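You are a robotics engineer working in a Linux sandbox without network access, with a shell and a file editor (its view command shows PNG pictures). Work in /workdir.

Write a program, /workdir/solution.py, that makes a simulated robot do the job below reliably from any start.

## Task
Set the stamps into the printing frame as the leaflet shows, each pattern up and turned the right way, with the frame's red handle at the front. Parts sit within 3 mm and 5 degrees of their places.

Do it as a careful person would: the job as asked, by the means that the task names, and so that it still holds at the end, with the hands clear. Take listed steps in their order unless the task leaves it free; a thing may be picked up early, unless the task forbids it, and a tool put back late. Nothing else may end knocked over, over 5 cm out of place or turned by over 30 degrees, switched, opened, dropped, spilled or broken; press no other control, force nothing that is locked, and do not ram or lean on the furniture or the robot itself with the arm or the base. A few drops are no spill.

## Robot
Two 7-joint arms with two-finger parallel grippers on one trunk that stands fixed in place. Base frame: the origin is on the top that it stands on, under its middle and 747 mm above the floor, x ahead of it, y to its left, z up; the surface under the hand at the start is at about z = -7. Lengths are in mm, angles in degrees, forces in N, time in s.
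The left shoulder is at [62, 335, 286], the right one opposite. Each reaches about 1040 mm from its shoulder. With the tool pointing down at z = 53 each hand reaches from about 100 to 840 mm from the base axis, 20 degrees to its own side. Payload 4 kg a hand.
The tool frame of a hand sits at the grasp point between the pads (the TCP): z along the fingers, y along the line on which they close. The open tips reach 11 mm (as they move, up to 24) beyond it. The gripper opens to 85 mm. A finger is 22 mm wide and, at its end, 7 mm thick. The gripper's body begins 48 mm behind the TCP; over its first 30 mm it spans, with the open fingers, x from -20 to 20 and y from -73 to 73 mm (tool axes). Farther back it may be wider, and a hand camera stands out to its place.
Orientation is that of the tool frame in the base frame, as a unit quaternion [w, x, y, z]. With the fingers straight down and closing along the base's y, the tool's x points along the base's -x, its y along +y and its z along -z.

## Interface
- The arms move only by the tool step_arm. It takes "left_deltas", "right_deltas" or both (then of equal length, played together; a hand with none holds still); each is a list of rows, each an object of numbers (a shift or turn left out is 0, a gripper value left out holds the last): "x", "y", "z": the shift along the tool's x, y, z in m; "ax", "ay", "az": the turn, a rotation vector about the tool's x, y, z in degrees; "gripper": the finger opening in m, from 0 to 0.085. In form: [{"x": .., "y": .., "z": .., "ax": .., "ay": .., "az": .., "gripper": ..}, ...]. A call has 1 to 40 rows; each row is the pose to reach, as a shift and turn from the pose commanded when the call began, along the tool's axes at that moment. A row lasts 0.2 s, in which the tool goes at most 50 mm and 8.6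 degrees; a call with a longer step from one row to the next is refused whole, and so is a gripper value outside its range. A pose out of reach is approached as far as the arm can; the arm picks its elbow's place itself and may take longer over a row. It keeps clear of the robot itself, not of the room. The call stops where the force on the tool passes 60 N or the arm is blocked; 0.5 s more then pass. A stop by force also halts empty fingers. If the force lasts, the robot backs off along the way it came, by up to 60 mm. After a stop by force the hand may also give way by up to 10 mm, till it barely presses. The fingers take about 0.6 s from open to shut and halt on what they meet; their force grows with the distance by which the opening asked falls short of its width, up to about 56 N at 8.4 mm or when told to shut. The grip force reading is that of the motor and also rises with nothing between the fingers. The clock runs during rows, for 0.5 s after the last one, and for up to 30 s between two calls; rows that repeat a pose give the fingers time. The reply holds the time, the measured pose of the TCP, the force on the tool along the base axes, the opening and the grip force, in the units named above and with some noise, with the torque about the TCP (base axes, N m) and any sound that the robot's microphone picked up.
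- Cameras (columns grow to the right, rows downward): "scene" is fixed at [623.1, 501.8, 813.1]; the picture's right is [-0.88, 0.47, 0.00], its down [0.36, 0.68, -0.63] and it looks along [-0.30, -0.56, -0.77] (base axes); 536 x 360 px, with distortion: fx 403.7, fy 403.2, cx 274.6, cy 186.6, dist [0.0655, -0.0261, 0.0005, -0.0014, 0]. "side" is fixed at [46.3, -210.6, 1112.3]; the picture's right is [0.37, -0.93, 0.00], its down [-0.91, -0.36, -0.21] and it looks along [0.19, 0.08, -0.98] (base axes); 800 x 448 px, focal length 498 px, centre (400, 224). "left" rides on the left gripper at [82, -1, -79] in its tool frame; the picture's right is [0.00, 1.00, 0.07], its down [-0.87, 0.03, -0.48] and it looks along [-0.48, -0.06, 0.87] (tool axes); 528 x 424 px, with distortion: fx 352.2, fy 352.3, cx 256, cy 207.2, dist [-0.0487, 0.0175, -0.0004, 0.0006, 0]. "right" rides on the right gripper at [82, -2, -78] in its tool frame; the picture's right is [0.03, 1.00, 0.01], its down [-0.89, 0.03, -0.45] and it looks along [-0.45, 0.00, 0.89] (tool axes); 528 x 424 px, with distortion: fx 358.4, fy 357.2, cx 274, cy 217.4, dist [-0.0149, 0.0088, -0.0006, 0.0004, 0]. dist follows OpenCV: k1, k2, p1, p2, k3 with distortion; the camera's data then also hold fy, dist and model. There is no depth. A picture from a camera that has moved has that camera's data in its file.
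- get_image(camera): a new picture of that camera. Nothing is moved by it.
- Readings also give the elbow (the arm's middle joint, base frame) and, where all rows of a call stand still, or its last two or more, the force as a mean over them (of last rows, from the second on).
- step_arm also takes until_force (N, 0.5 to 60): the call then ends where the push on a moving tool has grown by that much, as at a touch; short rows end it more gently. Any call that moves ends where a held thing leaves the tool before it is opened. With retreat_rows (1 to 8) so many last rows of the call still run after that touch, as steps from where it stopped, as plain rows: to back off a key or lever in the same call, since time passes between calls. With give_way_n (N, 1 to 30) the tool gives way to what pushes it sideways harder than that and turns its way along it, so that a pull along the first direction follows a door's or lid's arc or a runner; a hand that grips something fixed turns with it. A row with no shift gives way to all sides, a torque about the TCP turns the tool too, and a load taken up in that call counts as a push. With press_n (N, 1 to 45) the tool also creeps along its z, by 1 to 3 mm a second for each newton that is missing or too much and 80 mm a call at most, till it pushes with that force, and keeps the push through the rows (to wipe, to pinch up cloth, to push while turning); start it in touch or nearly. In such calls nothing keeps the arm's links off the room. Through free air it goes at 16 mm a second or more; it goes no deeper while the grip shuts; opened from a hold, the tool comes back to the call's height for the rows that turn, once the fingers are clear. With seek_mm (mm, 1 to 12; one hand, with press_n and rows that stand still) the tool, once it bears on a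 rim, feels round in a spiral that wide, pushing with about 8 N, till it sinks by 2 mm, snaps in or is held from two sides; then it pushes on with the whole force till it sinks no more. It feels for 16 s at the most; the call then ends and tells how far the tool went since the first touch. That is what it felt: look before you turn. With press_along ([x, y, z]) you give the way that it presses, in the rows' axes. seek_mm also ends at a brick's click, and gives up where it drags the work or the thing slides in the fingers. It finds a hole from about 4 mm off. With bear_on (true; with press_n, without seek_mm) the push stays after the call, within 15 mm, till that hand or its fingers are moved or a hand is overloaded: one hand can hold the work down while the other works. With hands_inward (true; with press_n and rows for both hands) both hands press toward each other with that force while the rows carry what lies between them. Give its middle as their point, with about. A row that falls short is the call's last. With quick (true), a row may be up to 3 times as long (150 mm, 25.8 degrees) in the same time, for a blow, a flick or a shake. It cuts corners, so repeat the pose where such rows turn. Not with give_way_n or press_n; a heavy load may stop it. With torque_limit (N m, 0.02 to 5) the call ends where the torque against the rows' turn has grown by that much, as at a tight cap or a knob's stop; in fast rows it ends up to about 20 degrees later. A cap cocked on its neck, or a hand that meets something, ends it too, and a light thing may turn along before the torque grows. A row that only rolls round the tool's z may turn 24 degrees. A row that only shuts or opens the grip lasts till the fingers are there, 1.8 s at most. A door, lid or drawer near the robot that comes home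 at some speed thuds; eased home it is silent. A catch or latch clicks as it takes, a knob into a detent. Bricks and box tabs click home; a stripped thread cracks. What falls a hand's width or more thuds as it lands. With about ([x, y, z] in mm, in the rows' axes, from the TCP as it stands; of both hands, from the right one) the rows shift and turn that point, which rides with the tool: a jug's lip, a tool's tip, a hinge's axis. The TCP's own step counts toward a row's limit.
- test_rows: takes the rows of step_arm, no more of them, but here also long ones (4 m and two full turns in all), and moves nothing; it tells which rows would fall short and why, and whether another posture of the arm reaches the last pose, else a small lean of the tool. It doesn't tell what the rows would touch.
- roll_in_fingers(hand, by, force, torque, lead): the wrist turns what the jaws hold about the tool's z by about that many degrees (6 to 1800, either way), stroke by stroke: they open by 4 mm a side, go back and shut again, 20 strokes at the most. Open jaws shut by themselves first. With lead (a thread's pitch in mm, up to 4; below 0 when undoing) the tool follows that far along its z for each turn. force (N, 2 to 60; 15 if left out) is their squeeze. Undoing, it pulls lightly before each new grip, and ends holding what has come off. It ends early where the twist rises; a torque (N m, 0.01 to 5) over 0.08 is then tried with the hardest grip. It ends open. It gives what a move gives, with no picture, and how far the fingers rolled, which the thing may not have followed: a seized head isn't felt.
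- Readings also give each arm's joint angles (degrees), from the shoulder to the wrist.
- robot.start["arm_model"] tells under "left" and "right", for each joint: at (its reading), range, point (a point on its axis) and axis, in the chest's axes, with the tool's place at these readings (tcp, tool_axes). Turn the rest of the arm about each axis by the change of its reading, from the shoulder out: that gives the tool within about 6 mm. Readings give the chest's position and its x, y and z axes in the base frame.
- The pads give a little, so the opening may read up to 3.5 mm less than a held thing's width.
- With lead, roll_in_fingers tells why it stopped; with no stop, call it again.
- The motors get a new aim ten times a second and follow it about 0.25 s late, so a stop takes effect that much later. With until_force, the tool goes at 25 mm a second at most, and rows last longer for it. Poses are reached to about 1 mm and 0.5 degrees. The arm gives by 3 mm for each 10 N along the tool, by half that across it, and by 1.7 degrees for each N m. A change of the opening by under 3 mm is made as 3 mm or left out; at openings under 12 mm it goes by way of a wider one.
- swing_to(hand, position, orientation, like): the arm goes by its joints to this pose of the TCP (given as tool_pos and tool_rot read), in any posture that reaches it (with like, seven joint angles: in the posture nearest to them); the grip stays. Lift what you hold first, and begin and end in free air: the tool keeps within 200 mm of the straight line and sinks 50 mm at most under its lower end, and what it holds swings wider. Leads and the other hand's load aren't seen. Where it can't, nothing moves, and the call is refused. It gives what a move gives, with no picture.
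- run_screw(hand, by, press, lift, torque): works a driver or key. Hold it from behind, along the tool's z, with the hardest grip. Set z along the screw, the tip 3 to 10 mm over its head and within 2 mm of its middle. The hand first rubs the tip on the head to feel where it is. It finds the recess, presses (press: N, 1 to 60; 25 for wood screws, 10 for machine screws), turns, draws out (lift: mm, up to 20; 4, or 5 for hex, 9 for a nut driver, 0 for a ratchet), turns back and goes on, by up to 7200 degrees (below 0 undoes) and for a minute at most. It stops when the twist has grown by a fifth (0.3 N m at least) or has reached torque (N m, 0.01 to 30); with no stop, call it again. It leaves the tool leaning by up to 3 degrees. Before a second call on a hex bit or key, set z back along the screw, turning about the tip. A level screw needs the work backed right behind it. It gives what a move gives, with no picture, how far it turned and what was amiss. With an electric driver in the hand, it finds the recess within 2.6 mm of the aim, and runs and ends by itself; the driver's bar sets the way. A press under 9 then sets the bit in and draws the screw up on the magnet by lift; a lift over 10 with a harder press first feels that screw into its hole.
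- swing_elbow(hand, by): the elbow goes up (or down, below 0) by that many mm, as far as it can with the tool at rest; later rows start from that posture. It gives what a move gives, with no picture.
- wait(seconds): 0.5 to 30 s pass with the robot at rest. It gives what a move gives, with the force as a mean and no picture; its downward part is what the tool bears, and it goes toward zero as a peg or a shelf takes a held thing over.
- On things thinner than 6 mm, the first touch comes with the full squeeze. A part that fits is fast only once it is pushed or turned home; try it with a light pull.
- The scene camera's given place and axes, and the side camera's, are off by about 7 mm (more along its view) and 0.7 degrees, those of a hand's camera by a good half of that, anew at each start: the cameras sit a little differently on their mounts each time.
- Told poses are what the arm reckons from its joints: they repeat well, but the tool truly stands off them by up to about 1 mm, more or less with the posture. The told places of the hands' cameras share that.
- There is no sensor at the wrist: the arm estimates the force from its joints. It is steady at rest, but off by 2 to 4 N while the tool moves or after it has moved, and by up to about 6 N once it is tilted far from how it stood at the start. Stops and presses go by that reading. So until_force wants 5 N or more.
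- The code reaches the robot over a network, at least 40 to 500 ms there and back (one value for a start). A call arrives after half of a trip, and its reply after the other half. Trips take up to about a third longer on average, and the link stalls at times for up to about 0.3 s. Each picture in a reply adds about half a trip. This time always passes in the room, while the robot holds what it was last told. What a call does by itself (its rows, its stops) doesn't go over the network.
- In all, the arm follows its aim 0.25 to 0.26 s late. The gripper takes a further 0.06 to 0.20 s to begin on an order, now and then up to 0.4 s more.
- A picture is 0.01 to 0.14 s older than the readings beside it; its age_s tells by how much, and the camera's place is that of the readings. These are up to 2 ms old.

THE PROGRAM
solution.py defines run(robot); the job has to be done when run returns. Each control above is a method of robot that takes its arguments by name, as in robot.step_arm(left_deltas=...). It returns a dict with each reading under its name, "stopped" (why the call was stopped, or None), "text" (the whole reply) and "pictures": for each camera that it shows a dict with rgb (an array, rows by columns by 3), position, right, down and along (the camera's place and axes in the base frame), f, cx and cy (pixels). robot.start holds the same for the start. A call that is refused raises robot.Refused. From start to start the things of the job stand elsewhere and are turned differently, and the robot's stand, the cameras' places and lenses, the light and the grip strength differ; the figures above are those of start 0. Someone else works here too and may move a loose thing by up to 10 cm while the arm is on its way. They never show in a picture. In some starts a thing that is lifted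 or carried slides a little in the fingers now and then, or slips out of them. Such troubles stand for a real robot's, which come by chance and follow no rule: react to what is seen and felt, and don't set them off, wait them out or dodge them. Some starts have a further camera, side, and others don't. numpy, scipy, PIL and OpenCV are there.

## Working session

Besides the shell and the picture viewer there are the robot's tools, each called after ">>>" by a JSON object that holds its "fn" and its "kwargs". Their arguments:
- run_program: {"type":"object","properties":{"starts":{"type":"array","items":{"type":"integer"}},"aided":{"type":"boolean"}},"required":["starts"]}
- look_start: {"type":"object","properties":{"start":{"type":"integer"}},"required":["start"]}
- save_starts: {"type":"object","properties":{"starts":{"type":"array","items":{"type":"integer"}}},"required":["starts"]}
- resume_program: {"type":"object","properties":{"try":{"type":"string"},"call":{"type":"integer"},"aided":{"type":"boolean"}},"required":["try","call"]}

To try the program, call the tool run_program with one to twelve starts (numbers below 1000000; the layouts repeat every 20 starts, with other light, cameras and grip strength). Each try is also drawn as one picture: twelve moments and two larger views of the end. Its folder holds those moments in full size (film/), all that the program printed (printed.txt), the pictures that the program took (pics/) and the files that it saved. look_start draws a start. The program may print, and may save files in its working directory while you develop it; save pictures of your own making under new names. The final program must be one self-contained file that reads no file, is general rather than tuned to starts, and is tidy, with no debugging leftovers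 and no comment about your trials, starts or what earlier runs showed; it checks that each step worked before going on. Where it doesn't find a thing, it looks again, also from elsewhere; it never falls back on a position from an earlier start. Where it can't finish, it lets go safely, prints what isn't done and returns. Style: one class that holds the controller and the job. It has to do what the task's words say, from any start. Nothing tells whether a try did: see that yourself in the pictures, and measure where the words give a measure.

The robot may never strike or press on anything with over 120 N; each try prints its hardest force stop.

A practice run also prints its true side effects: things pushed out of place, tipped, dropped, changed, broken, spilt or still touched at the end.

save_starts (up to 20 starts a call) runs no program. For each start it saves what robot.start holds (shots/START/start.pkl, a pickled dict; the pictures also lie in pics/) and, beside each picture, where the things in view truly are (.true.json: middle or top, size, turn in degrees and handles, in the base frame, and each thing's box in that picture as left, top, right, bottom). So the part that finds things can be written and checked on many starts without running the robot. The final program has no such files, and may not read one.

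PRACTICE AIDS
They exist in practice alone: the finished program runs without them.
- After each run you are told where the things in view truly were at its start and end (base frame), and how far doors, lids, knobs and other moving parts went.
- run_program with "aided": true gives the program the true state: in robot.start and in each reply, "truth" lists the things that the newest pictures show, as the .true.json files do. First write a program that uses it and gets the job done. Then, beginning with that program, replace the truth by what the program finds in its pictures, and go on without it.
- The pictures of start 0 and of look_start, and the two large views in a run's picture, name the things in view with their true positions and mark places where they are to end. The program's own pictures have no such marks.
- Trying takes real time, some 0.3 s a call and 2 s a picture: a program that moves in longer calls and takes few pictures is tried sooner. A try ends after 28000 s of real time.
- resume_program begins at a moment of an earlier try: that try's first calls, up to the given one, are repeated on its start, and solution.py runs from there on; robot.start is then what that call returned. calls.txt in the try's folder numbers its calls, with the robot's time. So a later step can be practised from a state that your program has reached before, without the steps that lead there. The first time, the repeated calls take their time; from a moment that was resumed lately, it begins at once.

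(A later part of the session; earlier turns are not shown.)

```bash
cd /workdir && sed -n 1380,1793p solution.py
```

```text
    def note_all(self, view):
        """Takes in all that a view shows; True if the frame is among it."""
        framed = (in_sight(view, transform(self.frame, FRAME_EDGES[:, :3] * self.scale)).mean() > 0.6
                  and self.track_frame(view, afield=True))
        if framed:
            self.note_seats(view)
        self.note_pieces(view)
        self.note_strays(view)
        self.note_fallen(view)
        return framed

    def sweep(self, distance, side=None):
        """Views of the table round the frame, for as long as a piece is missing."""
        spots = transform(self.frame, [(270, 90, 0), (270, -130, 0), (0, -220, 0), (-270, -130, 0), (-270, 90, 0)])
        for spot in spots if self.lost_at is None else [self.lost_at, self.frame[:3, 3], *spots]:
            view = self.missing() and self.look_at(spot, distance, side=side, lean=28)
            if view:
                yield view

    def search(self, skip=0):
        """Looks from more and more sides, but for the first few, till every piece that is still needed is found."""
        for distance, side in ((300, None), (280, 0), (380, 120), (300, -120), (240, None))[skip:]:
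            for view in self.sweep(distance, side):
                self.note_all(view)

    # ------------------------------------------------------------ planning a transfer

    def above(self, pose, grip):
        """The tool's pose from which it goes straight down to a piece at this pose."""
        return shifted(pose @ grip, max(self.table + CARRY_HEIGHT - pose[2, 3], 35) * UP)

    def seatings(self, hand, grip, pocket):
        """Cost and pose for each way to seat a piece so gripped with the fingers over the rails."""
        seat, period = self.seat_in(self.frame, pocket), SYMMETRY[self.design[pocket][0]]
        for yaw in range(0, 360, period):
            pose = seat @ make_pose(rotation=turn(z=yaw))
            if abs((pose @ grip)[:3, 1] @ self.frame[:3, 1]) > 0.9:
                cost = max(self.strain(hand, pose @ grip), self.strain(hand, self.above(pose, grip)))
                if np.isfinite(cost) and not self.was_refused(hand, self.above(pose, grip)):
                    yield cost + 2 * np.linalg.norm((pose @ grip - self.tool(hand))[:3, 0]), pose

    def way_out(self, piece, grip):
        """The tool's poses on a piece, with the tips just over it, and drawn back to where it is carried."""
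        goal = piece.pose @ grip
        up = UP - goal[2, 1] * goal[:3, 1]
        tips = transform(goal, tip_reach(WIDE_OPEN / 2) * UP)[2] - 10 * np.hypot(*goal[:2, 2])
        over = shifted(goal, up * (transform(piece.pose, self.piece_corners(piece.kind))[:, 2].max() + 3 - tips))
        rise = max(self.table + CARRY_HEIGHT + TIP_HEIGHT - tips, 35) - (over - goal)[2, 3]
        return goal, over, shifted(over, rise * np.array([*-1.2 * goal[:2, 2], 1]))

    def grasps(self, pieces):
        """The ways to take one of these pieces that are within an arm's reach."""
        for piece in pieces:
            top = np.argmax([piece.pose[2] @ face.pose[:, 2] for face in block_faces(piece.kind)])
            for way in (way for way in grips(piece.kind, self.scale, top) if (piece.pose @ way.grip)[2, 2] < -0.5):
                at, over, hover = self.way_out(piece, way.grip)
                for hand in self.hands:
                    cost = way.cost + max(self.strain(hand, at), self.strain(hand, hover)) + 60 * abs(at[2, 1])
                    if np.isfinite(cost) and not self.was_refused(hand, hover):
                        cost += 12 * (hand in self.parked) + 0.02 * apart(hover, self.tool(hand))
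                        yield amended(way, piece=piece, hand=hand, at=at, over=over, hover=hover, pocket=None,
                                      goal=None, cost=cost - 15 * self.is_at(hand, hover, 15, 8))

    def transfers(self, pieces, pockets):
        """The grasps with which a piece can be seated, and in which the camera sees its pattern."""
        for grasp, pocket in itertools.product(self.grasps(pieces), pockets):
            if self.design[pocket][0] == grasp.piece.kind and grasp.grip[2, 0] > -0.3 and not grasp.piece.fallen:
                for cost, goal in self.seatings(grasp.hand, grasp.grip, pocket):
                    yield amended(grasp, cost=grasp.cost + cost, pocket=pocket, goal=goal)

    def overhangs(self, tool, width, margin=0.0):
        """Whether the fingers, shut on this width, would come down on a seated piece."""
        seated = [self.piece_solid(piece) for piece in self.seated_pieces(self.frame)]
        return (clearances(tool, hand_skin(width - 4), seated) < margin).any()

    def cheapest(self, plans):
        """The best of these plans that leaves the hand room, with the opening to come down with; or None."""
        best = None
        for plan in sorted(plans, key=lambda plan: plan.cost):
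            if best and best.cost <= plan.cost:
                break
            solids = self.obstacles(without=plan.piece)
            poses = [plan.at, plan.over, plan.hover]
            eye = (plan.hover @ self.brackets[plan.hand])[:3, 3]
            sight = np.linspace(eye, transform(plan.piece.pose, self.piece_corners(plan.piece.kind)), 20).reshape(-1, 3)
            plan.cost += 100 * (clearances(np.eye(4), sight, MAST).min() < 0)
            ends = [] if plan.goal is None else [plan.goal @ plan.grip]
            if ends and (clearances(ends, hand_skin(plan.width + 4), solids).min() < 0.3
                         or self.overhangs(ends, plan.width, 1.5)):
                continue
            for spare, margin, extra in ((16, 3, 0), (10, 2.25, 12), (6, 1.75, 20), (4, 0.5, 80)):
                points = hand_skin(plan.width + spare)
                if clearances(poses, points, solids).min() > margin:
                    plan.opening = plan.width + spare
                    plan.cost += extra + 0.5 * (40 - clearances(poses + ends, points, self.room()).min())
                    best = plan if best is None or plan.cost < best.cost else best
                    break
        return best

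    def is_due(self, piece):
        return any(self.design[pocket][0] == piece.kind for pocket in self.due())

    def is_astray(self, piece):
        return piece.fallen or piece.pose[2, 3] > self.table + 6

    def plan(self):
        """A transfer into a pocket that is due, or a grasp that sets aside a piece that is awkward or in the way."""
        astray, wanted = list(filter(self.is_astray, self.loose)), list(filter(self.is_due, self.loose))
        beside = (piece for piece, other in itertools.product(self.loose, wanted) if piece is not other
                  and clearances(piece.pose, self.piece_skin(piece.kind), [self.piece_solid(other)])[0] < 20)
        regrips = (amended(grasp, cost=grasp.cost + 55 + 200 * self.regrips) for grasp in self.grasps(wanted))
        return (self.cheapest(self.grasps(astray)) or self.cheapest([*self.transfers(wanted, self.due()), *regrips])
                or self.cheapest(self.grasps(beside)))

    # ------------------------------------------------------------ handling

    def look_again(self, hand, piece):
        """Measures a piece, and those round it, from where the hand is; or from straight above if it is astray.

        Returns the pieces so seen.
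        """
        place, astray = self.face_of(piece.pose), self.is_astray(piece)
        view = astray and self.look_at(place, 270 if piece.kind == "strip" else 190, lean=28) or self.look(hand)
        known = self.loose = [other for other in self.loose if other is not piece]
        again = fit_piece(view, piece.kind, piece.pose, self.scale)
        if abs(piece.pose[2, 3] - self.table) > 3 or not again.good:
            again = fit_askew(view, piece.kind, piece.pose, self.scale)
        if again.good:
            self.add_loose(again)
        else:
            self.lost_at = place
        if astray:
            self.note_all(view)
        else:
            self.note_pieces(view)
        return [seen for seen in self.loose if all(seen is not other for other in known)]

    def approach(self):
        """Brings a hand over a piece that a new picture shows there. Returns the plan for it; None if none is due."""
        fresh, looks, searches = [], 0, 0
        for _ in range(60):
            if not self.due():
                return None
            plan = self.plan()
            if plan is None and searches == 4:
                break
            if plan is None:
                self.loose = [piece for piece in self.loose if not self.is_due(piece) and not self.is_astray(piece)]
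                self.search(skip=searches)
                looks, searches, self.refused = 0, searches + 1, []
                continue
            just_seen, astray = any(plan.piece is piece for piece in fresh), self.is_astray(plan.piece)
            if just_seen and self.is_at(plan.hand, plan.hover, 15, 8):
                return plan
            if astray and not just_seen or self.travel(plan.hand, plan.hover, plan.opening, [plan.at]):
                if just_seen and (astray or looks > 3):
                    return plan
                fresh, looks = self.look_again(plan.hand, plan.piece), looks + 1
        raise RuntimeError("the next piece can't be found or can't be reached")

    def clasp(self, hand, width):
        """Shuts the fingers; True if they meet something of this width. If not, they open again."""
        opening = self.gap(hand)
        self.set_gap(hand, max(width - 12, 0))
        caught = abs(self.gap(hand) - width) < 4
        if not caught:
            self.set_gap(hand, opening)
        return caught

    def pick(self, plan):
        """Takes the piece and lifts it; False if the fingers didn't get it."""
        hand, piece = plan.hand, plan.piece
        self.straight(hand, plan.over, gap=plan.opening)
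        if apart(self.tool(hand), plan.over) > (plan.opening - plan.width) / 7:
            self.straight(hand, plan.over)
        self.straight(hand, plan.at, 5, until_force=12)
        if self.is_at(hand, plan.at, 3, 2) and self.clasp(hand, plan.width):
            self.held = amended(plan, kind=piece.kind, fallen=piece.fallen)
            self.loose = [other for other in self.loose if other is not piece]
        else:
            self.refused.append((hand, plan.hover))
        lifted = shifted(plan.over, TIP_HEIGHT * UP)
        self.play(hand, [*line(self.tool(hand), lifted, 20), *line(lifted, plan.hover, 30)])
        return self.holds(hand)

    def still_held(self, hand):
        if self.holds(hand) and self.gap(hand) < self.held.width - 5:
            self.held, self.lost_at = None, np.array([*self.tool(hand)[:2, 3], self.frame[2, 3]])
        return self.holds(hand)

    def check_grip(self, view):
        """Measures how the piece lies in the fingers, between which it can slide and tip."""
        kind, pose = self.held.kind, view.tool @ inverse(self.held.grip)
        across = np.round(np.abs(self.held.grip[:3, 1]))
        freedom = np.r_[np.where(across, 0.7, 3), np.where(across, 4, 0.3)]
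        fit = fit_piece(view, kind, pose, self.scale, freedom)
        if fit.quality < 0.8 or not fit.good:
            steps = lattice(np.r_[11 * (1 - across), 21 * across], np.r_[11 * (1 - across), 7 * across].astype(int))
            pose = search_edges(view, EDGES[kind], pose, self.scale, steps, 0.6)
            fit = max(fit, fit_piece(view, kind, pose, self.scale, freedom), key=lambda fit: fit.score)
        if fit.quality > 0.62 and fit.likeness > 0.5:
            self.held.grip = inverse(fit.pose) @ view.tool
            return True
        return False

    def release(self, hand):
        """Lets go and rises; returns the pose in which the piece was left."""
        grip, pose = self.held.grip, self.tool(hand) @ inverse(self.held.grip)
        self.set_gap(hand, self.held.width + 6)
        self.held = None
        self.straight(hand, self.above(pose, grip))
        return pose

    def corner_first(self, goal, pocket, signs):
        """Tool poses that dip one corner of the piece into the pocket, lay it against two walls and right it."""
        half = half_size(self.held.kind) * self.scale
        tilts = signs * ((2.1, 15) if self.held.kind == "strip" else (7.5, 7.5))
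        rim = self.frame @ make_pose((*np.multiply(POCKETS[pocket], self.scale) + signs * half, 0))
        from_corner = inverse(shifted(rim, -POCKET_DEPTH * self.scale * UP)) @ goal
        return np.array([rim @ make_pose((*signs * (x, y), z), turn(-tilts[1] * across, tilts[0] * along)) @ from_corner
                         for x, y, z, along, across in CORNER_FIRST])

    def way_in(self, hand, goal, pocket, attempt):
        """By the corner that suits the arm and nudges the frame back to where it stood; by others in later attempts."""
        points, solids = hand_skin(self.held.width), self.obstacles()
        drift = transform(inverse(self.frame), self.home[:3, 3])[:2] + 9 * attempt * rectangle(1, 1)[attempt % 4]
        ways = []
        for signs in rectangle(1, 1):
            poses = self.corner_first(goal, pocket, signs)
            cost = (self.strain(hand, poses[4]) + 100 * (clearances(poses, points, solids).min() < 0)
                    - clearances(poses, points, self.room(), 15).min() - signs @ np.clip(drift, -5, 5))
            ways.append((cost, np.concatenate([line(self.tool(hand), poses[0], 20), poses[1:]])))
        ways.sort(key=lambda way: way[0])
        return next((poses for _, poses in ways if self.can_play(hand, poses)), None)

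    def lower_onto(self, hand, goal, tolerance):
        """Sinks till the held piece bears on something; True if that is at the goal's height."""
        for _ in range(2):
            depth = self.tool(hand)[2, 3] - goal[2, 3]
            self.straight(hand, shifted(self.tool(hand), -(depth + 2) * UP), 2.5 + depth / 15, until_force=10)
            if self.tool(hand)[2, 3] < goal[2, 3] + tolerance:
                return True
        return False

    def insert(self, hand, pocket):
        """Seats the held piece; False if it is still in the hand or lost."""
        for attempt in range(5):
            _, seat = min(self.seatings(hand, self.held.grip, pocket), key=lambda way: way[0], default=(0, None))
            if seat is None:
                break
            arrived = self.travel(hand, self.above(seat, self.held.grip), None, [seat @ self.held.grip])
            if not self.still_held(hand):
                break
            if not arrived:
                continue
            view, in_frame = self.look(hand), inverse(self.frame) @ seat
            if not self.check_grip(view):
                break
            if attempt == 3 or not self.track_frame(self.past_load(view)):
                self.survey_frame()
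                continue
            goal = self.frame @ in_frame @ self.held.grip
            if self.overhangs(goal, self.held.width):
                break
            if apart(goal, self.tool(hand)) > 6:
                continue
            way = self.way_in(hand, goal, pocket, attempt)
            if way is None:
                self.refused.append((hand, self.above(seat, self.held.grip)))
            elif self.play(hand, way, until_force=22) and self.lower_onto(hand, goal, 1 + 0.3 * attempt):
                self.release(hand)
                return True
            self.straight(hand, self.above(seat, self.held.grip))
        return False

    def meetings(self, giver, taker):
        """Poses for the held strip, each with a grip, in which the other hand can take it from the pattern's side."""
        held, found = self.held, []
        roll = turn(x=np.copysign(45, -held.grip[1, 2]))
        fist = [solid(held.grip, *box) for box in hand_boxes(held.width + 10)]
        ways = [amended(way, grip=shifted(way.grip, (held.grip[0, 3] + along, 0, 0)))
                for way in grips(held.kind, self.scale) if way.cost == 0 for along in (-55, 55)]
        ways = [way for way in ways if abs(way.grip[0, 3]) < 75 and clearances(way.grip, hand_skin(45), fist).min() > 6]
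        for way, x, y, yaw in itertools.product(ways, (220, 300, 380), (-180, -90, 0, 90, 180), range(0, 360, 30)):
            pose = make_pose((x, y, self.table + CARRY_HEIGHT + 12), turn(z=yaw) @ roll)
            tools = {giver: pose @ held.grip, taker: pose @ way.grip}
            if tools["right"][1, 2] - tools["left"][1, 2] > 1:
                cost = sum(self.strain(hand, tool) + abs(self.roll(hand, tool)) / 5 for hand, tool in tools.items())
                found.append((cost + apart(pose, self.tool(giver)) / 20, pose, way, tools))
        for cost, pose, way, tools in sorted(found, key=lambda meeting: meeting[0]):
            if np.isfinite(cost) and all(self.has_room(hand, tool, 45, 5) for hand, tool in tools.items()):
                yield pose, way

    def hand_over(self, giver):
        """Rights a strip that lay on its side by passing it to the other hand."""
        taker, back = OTHER_HAND[giver], make_pose(-60 * UP)
        for pose, way in itertools.islice(self.meetings(giver, taker), 0, 24, 3):
            goal = pose @ way.grip
            if (self.still_held(giver) and self.travel(giver, pose @ self.held.grip) and self.still_held(giver)
                    and self.follow_route(taker, goal @ back, 45, [goal])):
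                if self.straight(taker, goal, 5, until_force=12) and self.clasp(taker, way.width):
                    self.set_gap(giver, self.held.width + 10)
                    self.held = amended(way, hand=taker, kind=self.held.kind, fallen=False)
                    self.straight(giver, self.tool(giver) @ back)
                    return
                self.straight(taker, goal @ back)

    def free_places(self, hand):
        """Where this hand can set the held piece on the known part of the table, the nearest places first."""
        held, solids, fingers = self.held, self.obstacles(), hand_skin(self.held.width + 8)
        outline = np.vstack([transform(pose, self.piece_skin(held.kind)) for pose in (held.rest, np.eye(4))])
        outline[:, 2] = 23
        ground = cv2.convexHull(np.array(self.ground, np.float32))
        spots = grid(*(np.arange(axis.min(), axis.max(), 25) for axis in ground[:, 0].T), self.table).reshape(-1, 3)
        spots = [spot for spot in spots if cv2.pointPolygonTest(ground, spot[:2], False) > 0
                 and clearances(make_pose(spot), 23 * UP[None], solids).min() > 16]
        spots.sort(key=lambda spot: np.linalg.norm(spot - self.tool(hand)[:3, 3]))
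        yaw = tool_values(self.tool(hand))[5] - tool_values(held.rest @ held.grip)[5]
        for spot, change in itertools.product(spots, (0, 45, -45, 90, -90, 135, -135, 180)):
            pose = make_pose(spot, turn(z=yaw + change))
            tool = pose @ held.rest @ held.grip
            room = self.strain(hand, tool) < 25 and clearances(pose, outline, solids).min()
            if room > 8 and clearances(tool, fingers, solids).min() > 2:
                yield Record(kind=held.kind, pose=pose, fallen=False, room=room)

    def resting_places(self, hand):
        """Poses in which to let the held piece go; first those from which it can be taken to its pocket."""
        kind, makeshift = self.held.kind, []
        pocket = min(self.vacant(), key=lambda pocket: self.design[pocket][0] != kind)
        for place in self.free_places(hand):
            worth_a_plan = place.room > 22 and sum(other.room > 22 for other in makeshift) < 50
            onward = worth_a_plan and self.cheapest(self.transfers([place], [pocket]))
            if onward and onward.cost < 50:
                yield place.pose @ self.held.rest
            else:
                makeshift.append(place)
        yield from (place.pose @ self.held.rest for place in sorted(makeshift, key=lambda place: -place.room))

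    def set_aside(self, hand):
        """Sets the held piece on the table, to be taken anew; False if it isn't known how it lies."""
        held, self.regrips = self.held, self.regrips + 1
        for pose in itertools.islice(self.resting_places(hand), 0, 60, 3):
            if self.travel(hand, self.above(pose, held.grip), None, [pose @ held.grip]):
                if not self.still_held(hand):
                    return False
                measured = not held.fallen and self.check_grip(self.look(hand))
                self.straight(hand, shifted(pose @ held.grip, 35 * UP))
                if self.lower_onto(hand, pose @ held.grip, 2.5) or not measured:
                    self.lost_at = self.release(hand)[:3, 3]
                    if not held.fallen:
                        self.loose.append(Record(kind=held.kind, pose=pose, fallen=False))
                    return not held.fallen
                self.straight(hand, self.above(pose, held.grip))
        self.set_down(hand)
        return False

    def set_down(self, hand):
        """Lowers the held piece, right where it is, till it bears on something, and lets go."""
        for _ in range(6):
            if not self.straight(hand, shifted(self.tool(hand), -80 * UP), 5, until_force=10):
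                break
        self.lost_at = self.release(hand)[:3, 3]

    def deliver(self, plan):
        """Takes the held piece to its pocket, or else to a free place; False if it isn't known where it ended."""
        if plan.piece.kind == "strip" and abs(plan.grip[2, 1]) > 0.5:
            self.hand_over(plan.hand)
        if plan.pocket is None or not self.insert(plan.hand, plan.pocket):
            return any(self.still_held(hand) and self.set_aside(hand) for hand in HANDS)
        self.regrips = 0
        self.note_seat(self.look(plan.hand), plan.pocket)
        return plan.pocket in self.seated

    def fill(self):
        """One attempt to get a piece into a pocket that is due."""
        for hand in set(HANDS) - self.parked:
            self.right_arm(hand)
        plan = self.approach()
        if plan and self.pick(plan) and not (self.still_held(plan.hand) and self.deliver(plan)):
            self.search()

    def work(self):
        self.locate_frame()
        self.measure_frame()
        self.study_leaflet()
        for view in self.sweep(340):
            self.note_pieces(view)
        for _ in range(4 * len(POCKETS)):
            self.fill()
            if not self.vacant():
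                self.survey_frame()
                if not self.vacant():
                    return
        raise RuntimeError("too many attempts have failed")

    def withdraw(self):
        """Sets down what is still held and takes both hands away."""
        if self.held:
            self.set_down(self.held.hand)
        for hand in HANDS:
            self.park(hand)

    def run(self):
        for task in (self.work, self.withdraw):
            try:
                task()
            except (RuntimeError, ValueError, cv2.error, self.robot.Refused) as reason:
                print(f"Stopped: {reason}.")
        undone = [POCKET_NAMES[pocket] for pocket in self.vacant()]
        print(f"Not set: {'; '.join(undone)}." if undone else "All stamps and both strips are set in the frame.")


def run(robot):
    Typesetter(robot).run()
```

>>> {"fn": "run_program", "kwargs": {"starts": [730,841,962,1083,1204,1325,1446,1567,1688,1809,1931,2054]}}

```text
start 730: the program ran to its end; ended at 553 s after 349 calls; force stops 0; side effects: none; picture: runs/033_start730/film.png
truly, at the start (base frame, mm): printing frame middle [341.0, 9.0, 6.0], turned -89.0 degrees; chevron stamp middle [361.0, 158.0, 7.0], turned -83.0 degrees; chevron stamp middle [273.0, 250.0, 7.0], turned -159.0 degrees; diamond stamp middle [367.0, 243.0, 7.0], turned 97.0 degrees; chevron stamp middle [220.0, -181.0, 7.0], turned -164.0 degrees; chevron stamp middle [369.0, 323.0, 7.0], turned -161.0 degrees; cross stamp middle [227.0, -357.0, 7.0], turned -110.0 degrees; bar stamp middle [139.0, 257.0, 7.0], turned 142.0 degrees; dot stamp middle [300.0, -169.0, 7.0], turned -11.0 degrees; bar stamp middle [125.0, 65.0, 7.0], turned -26.0 degrees; cross stamp middle [149.0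, -253.0, 7.0], turned 65.0 degrees; bar stamp middle [151.0, 125.0, 7.0], turned -79.0 degrees; chevron stamp middle [386.0, -261.0, 7.0], turned 100.0 degrees; diamond stamp middle [113.0, -158.0, 7.0], turned 80.0 degrees; chevron stamp middle [201.0, -281.0, 7.0], turned 33.0 degrees; bar stamp middle [254.0, 184.0, 7.0], turned 54.0 degrees
truly, at the end (base frame, mm): printing frame middle [340.0, 10.0, 6.0], turned -88.0 degrees; chevron stamp middle [400.0, 52.0, 23.0], turned -88.0 degrees; chevron stamp middle [398.0, 91.0, 23.0], turned -88.0 degrees; diamond stamp middle [400.0, 12.0, 23.0], turned -178.0 degrees; chevron stamp middle [292.0, -31.0, 23.0], turned 2.0 degrees; chevron stamp middle [403.0, -67.0, 23.0], turned 92.0 degrees; cross stamp middle [348.0, -70.0, 23.0], turned -88.0 degrees; bar stamp middle [294.0, -71.0, 23.0], turned -178.0 degrees; dot stamp middle [346.0, 10.0, 23.0], turned 2.0 degrees; bar stamp middle [289.0, 89.0, 23.0], turned 2.0 degrees; cross stamp middle [344.0, 90.0, 23.0], turned -178.0 degrees; bar stamp middle [345.0, 50.0, 23.0], turned -88.0 degrees; chevron stamp middle [402.0, -28.0, 23.0], turned 92.0 degrees; diamond stamp middle [292.0, 8.0, 23.0], turned 92.0 degrees; chevron stamp middle [290.0, 48.0, 23.0], turned 2.0 degrees; bar stamp middle [348.0, -30.0, 23.0], turned -88.0 degrees
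All stamps and both strips are set in the frame.

start 841: the program ran to its end; ended at 586 s after 361 calls; force stops 0; side effects: none; picture: runs/033_start841/film.png
truly, at the start (base frame, mm): printing frame middle [320.0, -42.0, 12.0], turned -96.0 degrees; chevron stamp middle [162.0, -277.0, 13.0], turned -176.0 degrees; chevron stamp middle [374.0, 127.0, 13.0], turned -125.0 degrees; diamond stamp middle [328.0, 301.0, 13.0], turned 65.0 degrees; chevron stamp middle [293.0, 226.0, 13.0], turned -178.0 degrees; chevron stamp middle [328.0, -323.0, 13.0], turned -113.0 degrees; cross stamp middle [295.0, 133.0, 13.0], turned -88.0 degrees; bar stamp middle [227.0, 304.0, 13.0], turned -176.0 degrees; dot stamp middle [326.0, -220.0, 13.0], turned -142.0 degrees; bar stamp middle [352.0, 230.0, 13.0], turned -16.0 degrees; cross stamp middle [292.0, -376.0, 13.0], turned -29.0 degrees; bar stamp middle [178.0, 186.0, 13.0], turned -100.0 degrees; chevron stamp middle [224.0, -302.0, 13.0], turned -117.0 degrees; diamond stamp middle [101.0, 112.0, 13.0], turned 69.0 degrees; chevron stamp middle [240.0, -202.0, 13.0], turned 3.0 degrees; bar stamp middle [76.0, -97.0, 13.0], turned 173.0 degrees
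truly, at the end (base frame, mm): printing frame middle [320.0, -43.0, 12.0], turned -96.0 degrees; chevron stamp middle [263.0, -80.0, 30.0], turned -6.0 degrees; chevron stamp middle [393.0, 35.0, 30.0], turned -96.0 degrees; diamond stamp middle [385.0, -49.0, 30.0], turned -6.0 degrees; chevron stamp middle [379.0, -92.0, 30.0], turned 84.0 degrees; chevron stamp middle [375.0, -135.0, 30.0], turned 84.0 degrees; cross stamp middle [317.0, -128.0, 30.0], turned -96.0 degrees; bar stamp middle [259.0, -121.0, 30.0], turned 174.0 degrees; dot stamp middle [326.0, -44.0, 30.0], turned 84.0 degrees; bar stamp middle [322.0, -86.0, 30.0], turned -96.0 degrees; cross stamp middle [335.0, 41.0, 30.0], turned -96.0 degrees; bar stamp middle [277.0, 48.0, 30.0], turned -6.0 degrees; chevron stamp middle [273.0, 5.0, 30.0], turned -6.0 degrees; diamond stamp middle [268.0, -36.0, 30.0], turned 174.0 degrees; chevron stamp middle [389.0, -8.0, 30.0], turned -96.0 degrees; bar stamp middle [331.0, -1.0, 30.0], turned -96.0 degrees
All stamps and both strips are set in the frame.

start 962: the program ran to its end; ended at 473 s after 349 calls; force stops 0; side effects: none; picture: runs/033_start962/film.png
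truly, at the start (base frame, mm): printing frame middle [505.0, -25.0, 3.0], turned -2.0 degrees; chevron stamp middle [771.0, -6.0, 4.0], turned -103.0 degrees; chevron stamp middle [179.0, -67.0, 4.0], turned -98.0 degrees; diamond stamp middle [345.0, -40.0, 4.0], turned -174.0 degrees; chevron stamp middle [288.0, 24.0, 4.0], turned -127.0 degrees; chevron stamp middle [746.0, -215.0, 4.0], turned -6.0 degrees; cross stamp middle [263.0, -115.0, 4.0], turned 6.0 degrees; bar stamp middle [664.0, -56.0, 4.0], turned -98.0 degrees; dot stamp middle [709.0, -4.0, 4.0], turned -81.0 degrees; bar stamp middle [228.0, 85.0, 4.0], turned 61.0 degrees; cross stamp middle [682.0, -220.0, 4.0], turned 93.0 degrees; bar stamp middle [697.0, -114.0, 4.0], turned -92.0 degrees; chevron stamp middle [298.0, -169.0, 4.0], turned -41.0 degrees; diamond stamp middle [248.0, -45.0, 4.0], turned -4.0 degrees; chevron stamp middle [803.0, -175.0, 4.0], turned -3.0 degrees; bar stamp middle [152.0, 16.0, 4.0], turned -105.0 degrees
truly, at the end (base frame, mm): printing frame middle [505.0, -24.0, 3.0], turned -2.0 degrees; chevron stamp middle [461.0, -74.0, 21.0], turned 89.0 degrees; chevron stamp middle [465.0, 41.0, 21.0], turned -2.0 degrees; diamond stamp middle [504.0, -75.0, 21.0], turned 178.0 degrees; chevron stamp middle [549.0, 39.0, 21.0], turned 178.0 degrees; chevron stamp middle [423.0, 42.0, 21.0], turned -2.0 degrees; cross stamp middle [590.0, -20.0, 21.0], turned -92.0 degrees; bar stamp middle [420.0, -73.0, 21.0], turned -92.0 degrees; dot stamp middle [506.0, -18.0, 21.0], turned -92.0 degrees; bar stamp middle [464.0, -17.0, 21.0], turned -2.0 degrees; cross stamp middle [422.0, -15.0, 21.0], turned 88.0 degrees; bar stamp middle [548.0, -19.0, 21.0], turned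 178.0 degrees; chevron stamp middle [591.0, 37.0, 21.0], turned 178.0 degrees; diamond stamp middle [507.0, 39.0, 21.0], turned -92.0 degrees; chevron stamp middle [546.0, -76.0, 21.0], turned 88.0 degrees; bar stamp middle [587.0, -78.0, 21.0], turned 88.0 degrees
All stamps and both strips are set in the frame.

start 1083: the program ran to its end; ended at 630 s after 394 calls; force stops 0; side effects: none; picture: runs/033_start1083/film.png
truly, at the start (base frame, mm): printing frame middle [254.0, -72.0, 6.0], turned -84.0 degrees; chevron stamp middle [337.0, -354.0, 7.0], turned -168.0 degrees; chevron stamp middle [170.0, 84.0, 7.0], turned -145.0 degrees; diamond stamp middle [150.0, -277.0, 7.0], turned 116.0 degrees; chevron stamp middle [152.0, 265.0, 7.0], turned 145.0 degrees; chevron stamp middle [343.0, -253.0, 7.0], turned -58.0 degrees; cross stamp middle [190.0, 162.0, 7.0], turned -107.0 degrees; bar stamp middle [436.0, -179.0, 7.0], turned -156.0 degrees; dot stamp middle [428.0, 19.0, 7.0], turned -18.0 degrees; bar stamp middle [269.0, 75.0, 7.0], turned -85.0 degrees; cross stamp middle [155.0, -402.0, 7.0], turned 46.0 degrees; bar stamp middle [95.0, 109.0, 7.0], turned -93.0 degrees; chevron stamp middle [278.0, -337.0, 7.0], turned -134.0 degrees; diamond stamp middle [318.0, 111.0, 7.0], turned 132.0 degrees; chevron stamp middle [262.0, -280.0, 7.0], turned 50.0 degrees; bar stamp middle [245.0, 233.0, 7.0], turned -159.0 degrees
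truly, at the end (base frame, mm): printing frame middle [243.0, -70.0, 6.0], turned -86.0 degrees; chevron stamp middle [196.0, -37.0, 22.0], turned 4.0 degrees; chevron stamp middle [302.0, -103.0, 22.0], turned 94.0 degrees; diamond stamp middle [199.0, -73.0, 22.0], turned 4.0 degrees; chevron stamp middle [201.0, -110.0, 22.0], turned 4.0 degrees; chevron stamp middle [295.0, 7.0, 22.0], turned -86.0 degrees; cross stamp middle [254.0, -144.0, 22.0], turned 94.0 degrees; bar stamp middle [252.0, -107.0, 22.0], turned -86.0 degrees; dot stamp middle [249.0, -70.0, 22.0], turned -176.0 degrees; bar stamp middle [247.0, -33.0, 22.0], turned -86.0 degrees; cross stamp middle [244.0, 4.0, 22.0], turned 94.0 degrees; bar stamp middle [203.0, -147.0, 22.0], turned 4.0 degrees; chevron stamp middle [305.0, -140.0, 22.0], turned 94.0 degrees; diamond stamp middle [300.0, -67.0, 22.0], turned 4.0 degrees; chevron stamp middle [297.0, -30.0, 22.0], turned -86.0 degrees; bar stamp middle [194.0, 1.0, 22.0], turned -176.0 degrees
All stamps and both strips are set in the frame.

start 1204: the program ran to its end; ended at 573 s after 383 calls; force stops 0; side effects: none; picture: runs/033_start1204/film.png
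truly, at the start (base frame, mm): printing frame middle [279.0, -39.0, 6.0], turned -100.0 degrees; chevron stamp middle [175.0, -291.0, 7.0], turned -176.0 degrees; chevron stamp middle [96.0, 131.0, 7.0], turned 123.0 degrees; diamond stamp middle [302.0, -274.0, 7.0], turned 65.0 degrees; chevron stamp middle [260.0, -337.0, 7.0], turned -81.0 degrees; chevron stamp middle [322.0, -220.0, 7.0], turned -98.0 degrees; cross stamp middle [185.0, 246.0, 7.0], turned -87.0 degrees; bar stamp middle [67.0, -235.0, 7.0], turned -133.0 degrees; dot stamp middle [152.0, -185.0, 7.0], turned 66.0 degrees; bar stamp middle [372.0, 310.0, 7.0], turned -26.0 degrees; cross stamp middle [235.0, 130.0, 7.0], turned -20.0 degrees; bar stamp middle [308.0, 119.0, 7.0], turned -64.0 degrees; chevron stamp middle [375.0, 129.0, 7.0], turned 94.0 degrees; diamond stamp middle [223.0, 312.0, 7.0], turned 94.0 degrees; chevron stamp middle [223.0, -189.0, 7.0], turned -15.0 degrees; bar stamp middle [365.0, 235.0, 7.0], turned 164.0 degrees
truly, at the end (base frame, mm): printing frame middle [279.0, -39.0, 6.0], turned -99.0 degrees; chevron stamp middle [223.0, -71.0, 24.0], turned -9.0 degrees; chevron stamp middle [235.0, 9.0, 24.0], turned -9.0 degrees; diamond stamp middle [340.0, -49.0, 24.0], turned -9.0 degrees; chevron stamp middle [328.0, -129.0, 24.0], turned 81.0 degrees; chevron stamp middle [352.0, 32.0, 24.0], turned -99.0 degrees; cross stamp middle [272.0, -120.0, 24.0], turned 171.0 degrees; bar stamp middle [217.0, -112.0, 24.0], turned 171.0 degrees; dot stamp middle [285.0, -40.0, 24.0], turned 171.0 degrees; bar stamp middle [242.0, 49.0, 24.0], turned -9.0 degrees; cross stamp middle [298.0, 41.0, 24.0], turned -9.0 degrees; bar stamp middle [279.0, -80.0,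 24.0], turned -99.0 degrees; chevron stamp middle [334.0, -88.0, 24.0], turned 81.0 degrees; diamond stamp middle [230.0, -31.0, 24.0], turned 171.0 degrees; chevron stamp middle [347.0, -9.0, 24.0], turned -99.0 degrees; bar stamp middle [291.0, 0.0, 24.0], turned 81.0 degrees
All stamps and both strips are set in the frame.

start 1325: the program ran to its end; ended at 611 s after 396 calls; force stops 0; side effects: none; picture: runs/033_start1325/film.png
truly, at the start (base frame, mm): printing frame middle [316.0, -24.0, 4.0], turned -67.0 degrees; chevron stamp middle [418.0, -250.0, 5.0], turned -180.0 degrees; chevron stamp middle [156.0, -275.0, 5.0], turned 132.0 degrees; diamond stamp middle [177.0, 187.0, 5.0], turned 92.0 degrees; chevron stamp middle [357.0, 157.0, 5.0], turned -166.0 degrees; chevron stamp middle [192.0, 293.0, 5.0], turned -54.0 degrees; cross stamp middle [237.0, -237.0, 5.0], turned -177.0 degrees; bar stamp middle [106.0, 82.0, 5.0], turned 95.0 degrees; dot stamp middle [411.0, -153.0, 5.0], turned 32.0 degrees; bar stamp middle [281.0, 132.0, 5.0], turned 23.0 degrees; cross stamp middle [319.0, -388.0, 5.0], turned 31.0 degrees; bar stamp middle [21.0, 156.0, 5.0], turned -73.0 degrees; chevron stamp middle [307.0, 241.0, 5.0], turned -88.0 degrees; diamond stamp middle [341.0, -287.0, 5.0], turned 90.0 degrees; chevron stamp middle [110.0, 201.0, 5.0], turned 30.0 degrees; bar stamp middle [354.0, -196.0, 5.0], turned -158.0 degrees
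truly, at the end (base frame, mm): printing frame middle [316.0, -24.0, 4.0], turned -67.0 degrees; chevron stamp middle [388.0, -37.0, 21.0], turned 112.0 degrees; chevron stamp middle [286.0, -80.0, 21.0], turned 23.0 degrees; diamond stamp middle [373.0, 0.0, 21.0], turned 113.0 degrees; chevron stamp middle [255.0, -5.0, 21.0], turned 23.0 degrees; chevron stamp middle [341.0, 75.0, 21.0], turned -68.0 degrees; cross stamp middle [291.0, 54.0, 21.0], turned 113.0 degrees; bar stamp middle [239.0, 32.0, 21.0], turned -157.0 degrees; dot stamp middle [322.0, -21.0, 21.0], turned 113.0 degrees; bar stamp middle [337.0, -58.0, 21.0], turned -67.0 degrees; cross stamp middle [353.0, -96.0, 21.0], turned 113.0 degrees; bar stamp middle [302.0, -118.0, 21.0], turned -157.0 degrees; chevron stamp middle [357.0, 38.0, 21.0], turned -67.0 degrees; diamond stamp middle [270.0, -42.0, 21.0], turned 113.0 degrees; chevron stamp middle [404.0, -75.0, 21.0], turned 113.0 degrees; bar stamp middle [305.0, 16.0, 21.0], turned 113.0 degrees
All stamps and both strips are set in the frame.

start 1446: the program ran to its end; ended at 537 s after 359 calls; force stops 0; side effects: none; picture: runs/033_start1446/film.png
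truly, at the start (base frame, mm): printing frame middle [326.0, 20.0, 5.0], turned -84.0 degrees; chevron stamp middle [115.0, -171.0, 6.0], turned -48.0 degrees; chevron stamp middle [237.0, 178.0, 6.0], turned -177.0 degrees; diamond stamp middle [91.0, -57.0, 6.0], turned 85.0 degrees; chevron stamp middle [269.0, 270.0, 6.0], turned -174.0 degrees; chevron stamp middle [294.0, 379.0, 6.0], turned 122.0 degrees; cross stamp middle [349.0, -135.0, 6.0], turned -85.0 degrees; bar stamp middle [296.0, 213.0, 6.0], turned 169.0 degrees; dot stamp middle [237.0, -339.0, 6.0], turned -4.0 degrees; bar stamp middle [428.0, -260.0, 6.0], turned 7.0 degrees; cross stamp middle [395.0, 186.0, 6.0], turned 6.0 degrees; bar stamp middle [139.0, 248.0, 6.0], turned -73.0 degrees; chevron stamp middle [361.0, 278.0, 6.0], turned -65.0 degrees; diamond stamp middle [170.0, -239.0, 6.0], turned 82.0 degrees; chevron stamp middle [176.0, 179.0, 6.0], turned 6.0 degrees; bar stamp middle [423.0, -163.0, 6.0], turned -164.0 degrees
truly, at the end (base frame, mm): printing frame middle [325.0, 20.0, 5.0], turned -83.0 degrees; chevron stamp middle [385.0, 69.0, 23.0], turned -83.0 degrees; chevron stamp middle [399.0, -56.0, 23.0], turned 96.0 degrees; diamond stamp middle [390.0, 27.0, 23.0], turned 7.0 degrees; chevron stamp middle [269.0, 56.0, 23.0], turned 6.0 degrees; chevron stamp middle [279.0, -28.0, 23.0], turned 7.0 degrees; cross stamp middle [342.0, -64.0, 23.0], turned -83.0 degrees; bar stamp middle [264.0, 98.0, 23.0], turned -173.0 degrees; dot stamp middle [332.0, 20.0, 23.0], turned 7.0 degrees; bar stamp middle [326.0, 62.0, 23.0], turned -83.0 degrees; cross stamp middle [322.0, 104.0, 23.0], turned -173.0 degrees; bar stamp middle [284.0, -70.0, 23.0], turned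 -173.0 degrees; chevron stamp middle [380.0, 112.0, 23.0], turned -83.0 degrees; diamond stamp middle [274.0, 14.0, 23.0], turned 97.0 degrees; chevron stamp middle [394.0, -14.0, 23.0], turned 97.0 degrees; bar stamp middle [337.0, -22.0, 23.0], turned -83.0 degrees
All stamps and both strips are set in the frame.

start 1567: the program ran to its end; ended at 603 s after 382 calls; force stops 0; side effects: none; picture: runs/033_start1567/film.png
truly, at the start (base frame, mm): printing frame middle [304.0, -7.0, 5.0], turned -88.0 degrees; chevron stamp middle [257.0, 153.0, 6.0], turned -160.0 degrees; chevron stamp middle [133.0, -222.0, 6.0], turned -175.0 degrees; diamond stamp middle [81.0, -167.0, 6.0], turned 81.0 degrees; chevron stamp middle [254.0, 224.0, 6.0], turned -176.0 degrees; chevron stamp middle [329.0, -348.0, 6.0], turned -80.0 degrees; cross stamp middle [318.0, -287.0, 6.0], turned -62.0 degrees; bar stamp middle [130.0, 27.0, 6.0], turned 167.0 degrees; dot stamp middle [318.0, 244.0, 6.0], turned 2.0 degrees; bar stamp middle [58.0, 161.0, 6.0], turned 36.0 degrees; cross stamp middle [288.0, -199.0, 6.0], turned 11.0 degrees; bar stamp middle [358.0, -217.0, 6.0], turned -74.0 degrees; chevron stamp middle [331.0, 159.0, 6.0], turned -95.0 degrees; diamond stamp middle [82.0, 235.0, 6.0], turned -71.0 degrees; chevron stamp middle [519.0, -257.0, 6.0], turned 14.0 degrees; bar stamp middle [140.0, 292.0, 6.0], turned -173.0 degrees
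truly, at the end (base frame, mm): printing frame middle [308.0, -7.0, 5.0], turned -87.0 degrees; chevron stamp middle [367.0, 80.0, 23.0], turned -87.0 degrees; chevron stamp middle [259.0, -52.0, 23.0], turned 3.0 degrees; diamond stamp middle [371.0, -3.0, 23.0], turned 93.0 degrees; chevron stamp middle [374.0, -44.0, 23.0], turned 93.0 degrees; chevron stamp middle [377.0, -86.0, 23.0], turned 93.0 degrees; cross stamp middle [319.0, -89.0, 23.0], turned -177.0 degrees; bar stamp middle [312.0, 36.0, 23.0], turned -87.0 degrees; dot stamp middle [315.0, -7.0, 23.0], turned -177.0 degrees; bar stamp middle [253.0, 74.0, 23.0], turned 3.0 degrees; cross stamp middle [310.0, 76.0, 23.0], turned 3.0 degrees; bar stamp middle [317.0, -47.0, 23.0], turned -87.0 degrees; chevron stamp middle [370.0, 39.0, 23.0], turned -87.0 degrees; diamond stamp middle [257.0, -9.0, 23.0], turned 93.0 degrees; chevron stamp middle [255.0, 31.0, 23.0], turned 3.0 degrees; bar stamp middle [262.0, -93.0, 23.0], turned 3.0 degrees
All stamps and both strips are set in the frame.

start 1688: the program ran to its end; ended at 631 s after 391 calls; force stops 0; side effects: none; picture: runs/033_start1688/film.png
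truly, at the start (base frame, mm): printing frame middle [316.0, -141.0, 12.0], turned -89.0 degrees; chevron stamp middle [133.0, -203.0, 12.0], turned 155.0 degrees; chevron stamp middle [178.0, 11.0, 12.0], turned 156.0 degrees; diamond stamp middle [155.0, -371.0, 12.0], turned 162.0 degrees; chevron stamp middle [212.0, 115.0, 12.0], turned 174.0 degrees; chevron stamp middle [261.0, 159.0, 12.0], turned -93.0 degrees; cross stamp middle [117.0, 155.0, 12.0], turned -125.0 degrees; bar stamp middle [351.0, -327.0, 12.0], turned -170.0 degrees; dot stamp middle [360.0, 58.0, 12.0], turned -6.0 degrees; bar stamp middle [297.0, -373.0, 12.0], turned -12.0 degrees; cross stamp middle [237.0, 34.0, 12.0], turned 9.0 degrees; bar stamp middle [356.0, 154.0, 12.0], turned 144.0 degrees; chevron stamp middle [137.0, 92.0, 12.0], turned -95.0 degrees; diamond stamp middle [223.0, -309.0, 12.0], turned -88.0 degrees; chevron stamp middle [376.0, -387.0, 12.0], turned 0.0 degrees; bar stamp middle [222.0, -381.0, 12.0], turned 172.0 degrees
truly, at the end (base frame, mm): printing frame middle [314.0, -141.0, 12.0], turned -89.0 degrees; chevron stamp middle [372.0, -61.0, 28.0], turned -89.0 degrees; chevron stamp middle [375.0, -179.0, 28.0], turned 91.0 degrees; diamond stamp middle [266.0, -143.0, 28.0], turned -179.0 degrees; chevron stamp middle [376.0, -219.0, 28.0], turned 91.0 degrees; chevron stamp middle [374.0, -101.0, 28.0], turned -89.0 degrees; cross stamp middle [319.0, -62.0, 28.0], turned -179.0 degrees; bar stamp middle [319.0, -102.0, 28.0], turned -89.0 degrees; dot stamp middle [320.0, -141.0, 28.0], turned 1.0 degrees; bar stamp middle [263.0, -64.0, 28.0], turned -179.0 degrees; cross stamp middle [322.0, -220.0, 28.0], turned -89.0 degrees; bar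 stamp middle [321.0, -181.0, 28.0], turned 91.0 degrees; chevron stamp middle [265.0, -103.0, 28.0], turned 1.0 degrees; diamond stamp middle [374.0, -140.0, 28.0], turned -179.0 degrees; chevron stamp middle [267.0, -182.0, 28.0], turned 1.0 degrees; bar stamp middle [268.0, -221.0, 28.0], turned -179.0 degrees
All stamps and both strips are set in the frame.

start 1809: the program ran to its end; ended at 649 s after 408 calls; force stops 0; side effects: none; picture: runs/033_start1809/film.png
truly, at the start (base frame, mm): printing frame middle [332.0, 11.0, 6.0], turned -74.0 degrees; chevron stamp middle [176.0, 145.0, 7.0], turned -156.0 degrees; chevron stamp middle [306.0, 261.0, 7.0], turned -149.0 degrees; diamond stamp middle [268.0, 170.0, 7.0], turned -162.0 degrees; chevron stamp middle [68.0, 211.0, 7.0], turned -84.0 degrees; chevron stamp middle [189.0, 307.0, 7.0], turned -37.0 degrees; cross stamp middle [245.0, 239.0, 7.0], turned -112.0 degrees; bar stamp middle [54.0, 121.0, 7.0], turned 168.0 degrees; dot stamp middle [237.0, -275.0, 7.0], turned -4.0 degrees; bar stamp middle [419.0, -229.0, 7.0], turned -6.0 degrees; cross stamp middle [137.0, -126.0, 7.0], turned 10.0 degrees; bar stamp middle [329.0, 176.0, 7.0], turned -59.0 degrees; chevron stamp middle [233.0, -200.0, 7.0], turned -55.0 degrees; diamond stamp middle [173.0, -247.0, 7.0], turned -19.0 degrees; chevron stamp middle [321.0, -199.0, 7.0], turned 176.0 degrees; bar stamp middle [398.0, -141.0, 7.0], turned -148.0 degrees
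truly, at the end (base frame, mm): printing frame middle [331.0, 10.0, 6.0], turned -74.0 degrees; chevron stamp middle [370.0, 111.0, 24.0], turned -74.0 degrees; chevron stamp middle [382.0, 70.0, 24.0], turned -74.0 degrees; diamond stamp middle [394.0, 28.0, 24.0], turned -74.0 degrees; chevron stamp middle [293.0, -46.0, 24.0], turned 16.0 degrees; chevron stamp middle [419.0, -54.0, 24.0], turned 106.0 degrees; cross stamp middle [361.0, -71.0, 24.0], turned -74.0 degrees; bar stamp middle [305.0, -88.0, 24.0], turned -163.0 degrees; dot stamp middle [338.0, 12.0, 24.0], turned 16.0 degrees; bar stamp middle [350.0, -29.0, 24.0], turned -74.0 degrees; cross stamp middle [313.0, 95.0, 24.0], turned -74.0 degrees; bar stamp middle [326.0, 54.0, 24.0], turned -74.0 degrees; chevron stamp middle [269.0, 36.0, 24.0], turned 16.0 degrees; diamond stamp middle [281.0, -4.0, 24.0], turned 106.0 degrees; chevron stamp middle [406.0, -12.0, 24.0], turned 106.0 degrees; bar stamp middle [257.0, 78.0, 24.0], turned -164.0 degrees
All stamps and both strips are set in the frame.

start 1931: the program ran to its end; ended at 567 s after 382 calls; force stops 0; side effects: none; picture: runs/033_start1931/film.png
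truly, at the start (base frame, mm): printing frame middle [360.0, 62.0, 11.0], turned -77.0 degrees; chevron stamp middle [398.0, -187.0, 12.0], turned -159.0 degrees; chevron stamp middle [332.0, 375.0, 12.0], turned 172.0 degrees; diamond stamp middle [164.0, 347.0, 12.0], turned 80.0 degrees; chevron stamp middle [184.0, 258.0, 12.0], turned -95.0 degrees; chevron stamp middle [341.0, 292.0, 12.0], turned -47.0 degrees; cross stamp middle [132.0, 220.0, 12.0], turned 103.0 degrees; bar stamp middle [160.0, -166.0, 12.0], turned -159.0 degrees; dot stamp middle [329.0, -266.0, 12.0], turned -13.0 degrees; bar stamp middle [283.0, 205.0, 12.0], turned -1.0 degrees; cross stamp middle [156.0, 79.0, 12.0], turned -1.0 degrees; bar stamp middle [341.0, 215.0, 12.0], turned -118.0 degrees; chevron stamp middle [182.0, -90.0, 12.0], turned -92.0 degrees; diamond stamp middle [246.0, -204.0, 12.0], turned -85.0 degrees; chevron stamp middle [262.0, -130.0, 12.0], turned 16.0 degrees; bar stamp middle [389.0, -127.0, 12.0], turned -61.0 degrees
truly, at the end (base frame, mm): printing frame middle [359.0, 62.0, 11.0], turned -76.0 degrees; chevron stamp middle [302.0, 89.0, 28.0], turned 14.0 degrees; chevron stamp middle [428.0, 37.0, 28.0], turned 104.0 degrees; diamond stamp middle [312.0, 50.0, 28.0], turned 14.0 degrees; chevron stamp middle [321.0, 11.0, 28.0], turned 14.0 degrees; chevron stamp middle [438.0, -2.0, 28.0], turned 104.0 degrees; cross stamp middle [346.0, 142.0, 28.0], turned -166.0 degrees; bar stamp middle [375.0, 24.0, 28.0], turned 104.0 degrees; dot stamp middle [365.0, 63.0, 28.0], turned 14.0 degrees; bar stamp middle [331.0, -28.0, 28.0], turned 14.0 degrees; cross stamp middle [385.0, -15.0, 28.0], turned 14.0 degrees; bar stamp middle [292.0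, 128.0, 28.0], turned -166.0 degrees; chevron stamp middle [409.0, 116.0, 28.0], turned -76.0 degrees; diamond stamp middle [419.0, 76.0, 28.0], turned -166.0 degrees; chevron stamp middle [400.0, 154.0, 28.0], turned -76.0 degrees; bar stamp middle [356.0, 102.0, 28.0], turned -76.0 degrees
All stamps and both strips are set in the frame.

start 2054: the program ran to its end; ended at 901 s after 470 calls; force stops 0; side effects: none; picture: runs/033_start2054/film.png
truly, at the start (base frame, mm): printing frame middle [282.0, -19.0, 10.0], turned -106.0 degrees; chevron stamp middle [285.0, 146.0, 11.0], turned 171.0 degrees; chevron stamp middle [52.0, -218.0, 11.0], turned -178.0 degrees; diamond stamp middle [159.0, -330.0, 11.0], turned 74.0 degrees; chevron stamp middle [324.0, 209.0, 11.0], turned 148.0 degrees; chevron stamp middle [221.0, 303.0, 11.0], turned -150.0 degrees; cross stamp middle [319.0, 281.0, 11.0], turned 59.0 degrees; bar stamp middle [235.0, -226.0, 11.0], turned 97.0 degrees; dot stamp middle [395.0, 207.0, 11.0], turned 55.0 degrees; bar stamp middle [298.0, -329.0, 11.0], turned -13.0 degrees; cross stamp middle [145.0, 171.0, 11.0], turned -2.0 degrees; bar stamp middle [368.0, 121.0, 11.0], turned -103.0 degrees; chevron stamp middle [155.0, -206.0, 11.0], turned -98.0 degrees; diamond stamp middle [226.0, 166.0, 11.0], turned -141.0 degrees; chevron stamp middle [237.0, -314.0, 11.0], turned 123.0 degrees; bar stamp middle [310.0, -227.0, 11.0], turned 163.0 degrees
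truly, at the end (base frame, mm): printing frame middle [220.0, -8.0, 10.0], turned -107.0 degrees; chevron stamp middle [269.0, -68.0, 28.0], turned 73.0 degrees; chevron stamp middle [158.0, -33.0, 28.0], turned -17.0 degrees; diamond stamp middle [171.0, 7.0, 28.0], turned -17.0 degrees; chevron stamp middle [257.0, -108.0, 28.0], turned 73.0 degrees; chevron stamp middle [307.0, 54.0, 28.0], turned -107.0 degrees; cross stamp middle [252.0, 71.0, 28.0], turned 73.0 degrees; bar stamp middle [214.0, -51.0, 28.0], turned 73.0 degrees; dot stamp middle [227.0, -10.0, 28.0], turned -107.0 degrees; bar stamp middle [146.0, -74.0, 28.0], turned -17.0 degrees; cross stamp middle [201.0, -91.0, 28.0], turned -17.0 degrees; bar stamp middle [239.0, 30.0, 28.0], turned -107.0 degrees; chevron stamp middle [295.0, 13.0, 28.0], turned -107.0 degrees; diamond stamp middle [281.0, -28.0, 28.0], turned -107.0 degrees; chevron stamp middle [184.0, 47.0, 28.0], turned -17.0 degrees; bar stamp middle [196.0, 87.0, 28.0], turned 163.0 degrees
All stamps and both strips are set in the frame.
```

```bash
cd /workdir && ls runs/033_start730 runs/033_start730/film; ls runs/033_start730/pics | tail -8; cat dev/rebuild.py; cat runs/033_start730/printed.txt | cut -c1-300
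```

```text
runs/033_start730:
calls.txt
film
film.png
pics
printed.txt
solution.py

runs/033_start730/film:
00_0s.png
01_25s.png
02_52s.png
03_88s.png
04_113s.png
05_148s.png
06_187s.png
07_237s.png
08_297s.png
09_370s.png
10_462s.png
11_553s.png
373_right.json
373_right.png
380_right.json
380_right.png
386_right.json
386_right.png
390_right.json
390_right.png
from lib import *
import os
DESIGN=[('chevron',0),('chevron',0),('diamond',0),('chevron',180),('chevron',180),('cross',0),('bar',0),('dot',0),('bar',0),('cross',0),('bar',90),('chevron',90),('diamond',0),('chevron',90),('bar',90),('strip',0),('strip',0)]
def pics(run):
    return sorted(f[:-5] for f in glob.glob(f'/workdir/runs/{RUN(run)}/pics/*.json') if '/000_' not in f and 'true' not in f)
def pview(job,f,gap=85):
    j=json.load(open(f+'.json')); j['rgb']=cv2.imread(f+'.png')[:,:,::-1]; h=f.split('_')[-1]
    job.readings={**job.readings,h+'_finger_gap':gap}
    return job.view_of(h,j)
def rebuild(run):
    s=run.split('.')[1]
    job=Typesetter(Record(start=pickle.load(open(f'/workdir/shots/{s}/start.pkl','rb'))))
    cache=f'/workdir/tmp/rb_{run}.pkl'
    if os.path.exists(cache): job.__dict__.update(pickle.load(open(cache,'rb'))); return job
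    P=pics(run); k=max([i+1 for i,f in enumerate(P) if f.endswith(("scene","side"))],default=0); views=[pview(job,f) for f in P[k:][:4 if int(s)%20==2 else 8]]
    job.sight_frame(views[-2:])
    for d in (8,2): job.adopt(calibrate(job.sightings(views,d),job.scale,job.table,12),views)
    job.design=DESIGN
    pickle.dump({k:v for k,v in vars(job).items() if k not in('robot','readings')},open(cache,'wb'))
    return job
if __name__=='__main__':
    job=rebuild('25.10019'); job.seated=set(range(17)); print(job.table,job.scale,job.frame[:3,3])
    for f in pics('25.10019')[-4:]:
        v=pview(job,f); print(f[-8:],job.track_frame(v,True),job.frame[:3,3])
        for p in range(17):
            seat=job.seat_in(job.frame,p); ft=fit_piece(v,DESIGN[p][0],seat,job.scale,(3,3,1.5,0,0,3),sunk=True)
            if p in (5,9) or f[-8:-5]=='404': print('  ',p,DESIGN[p][0],'q %.2f l %.2f'%(ft.quality,ft.likeness),dd(inverse(seat)@ft.pose))
All stamps and both strips are set in the frame.
```

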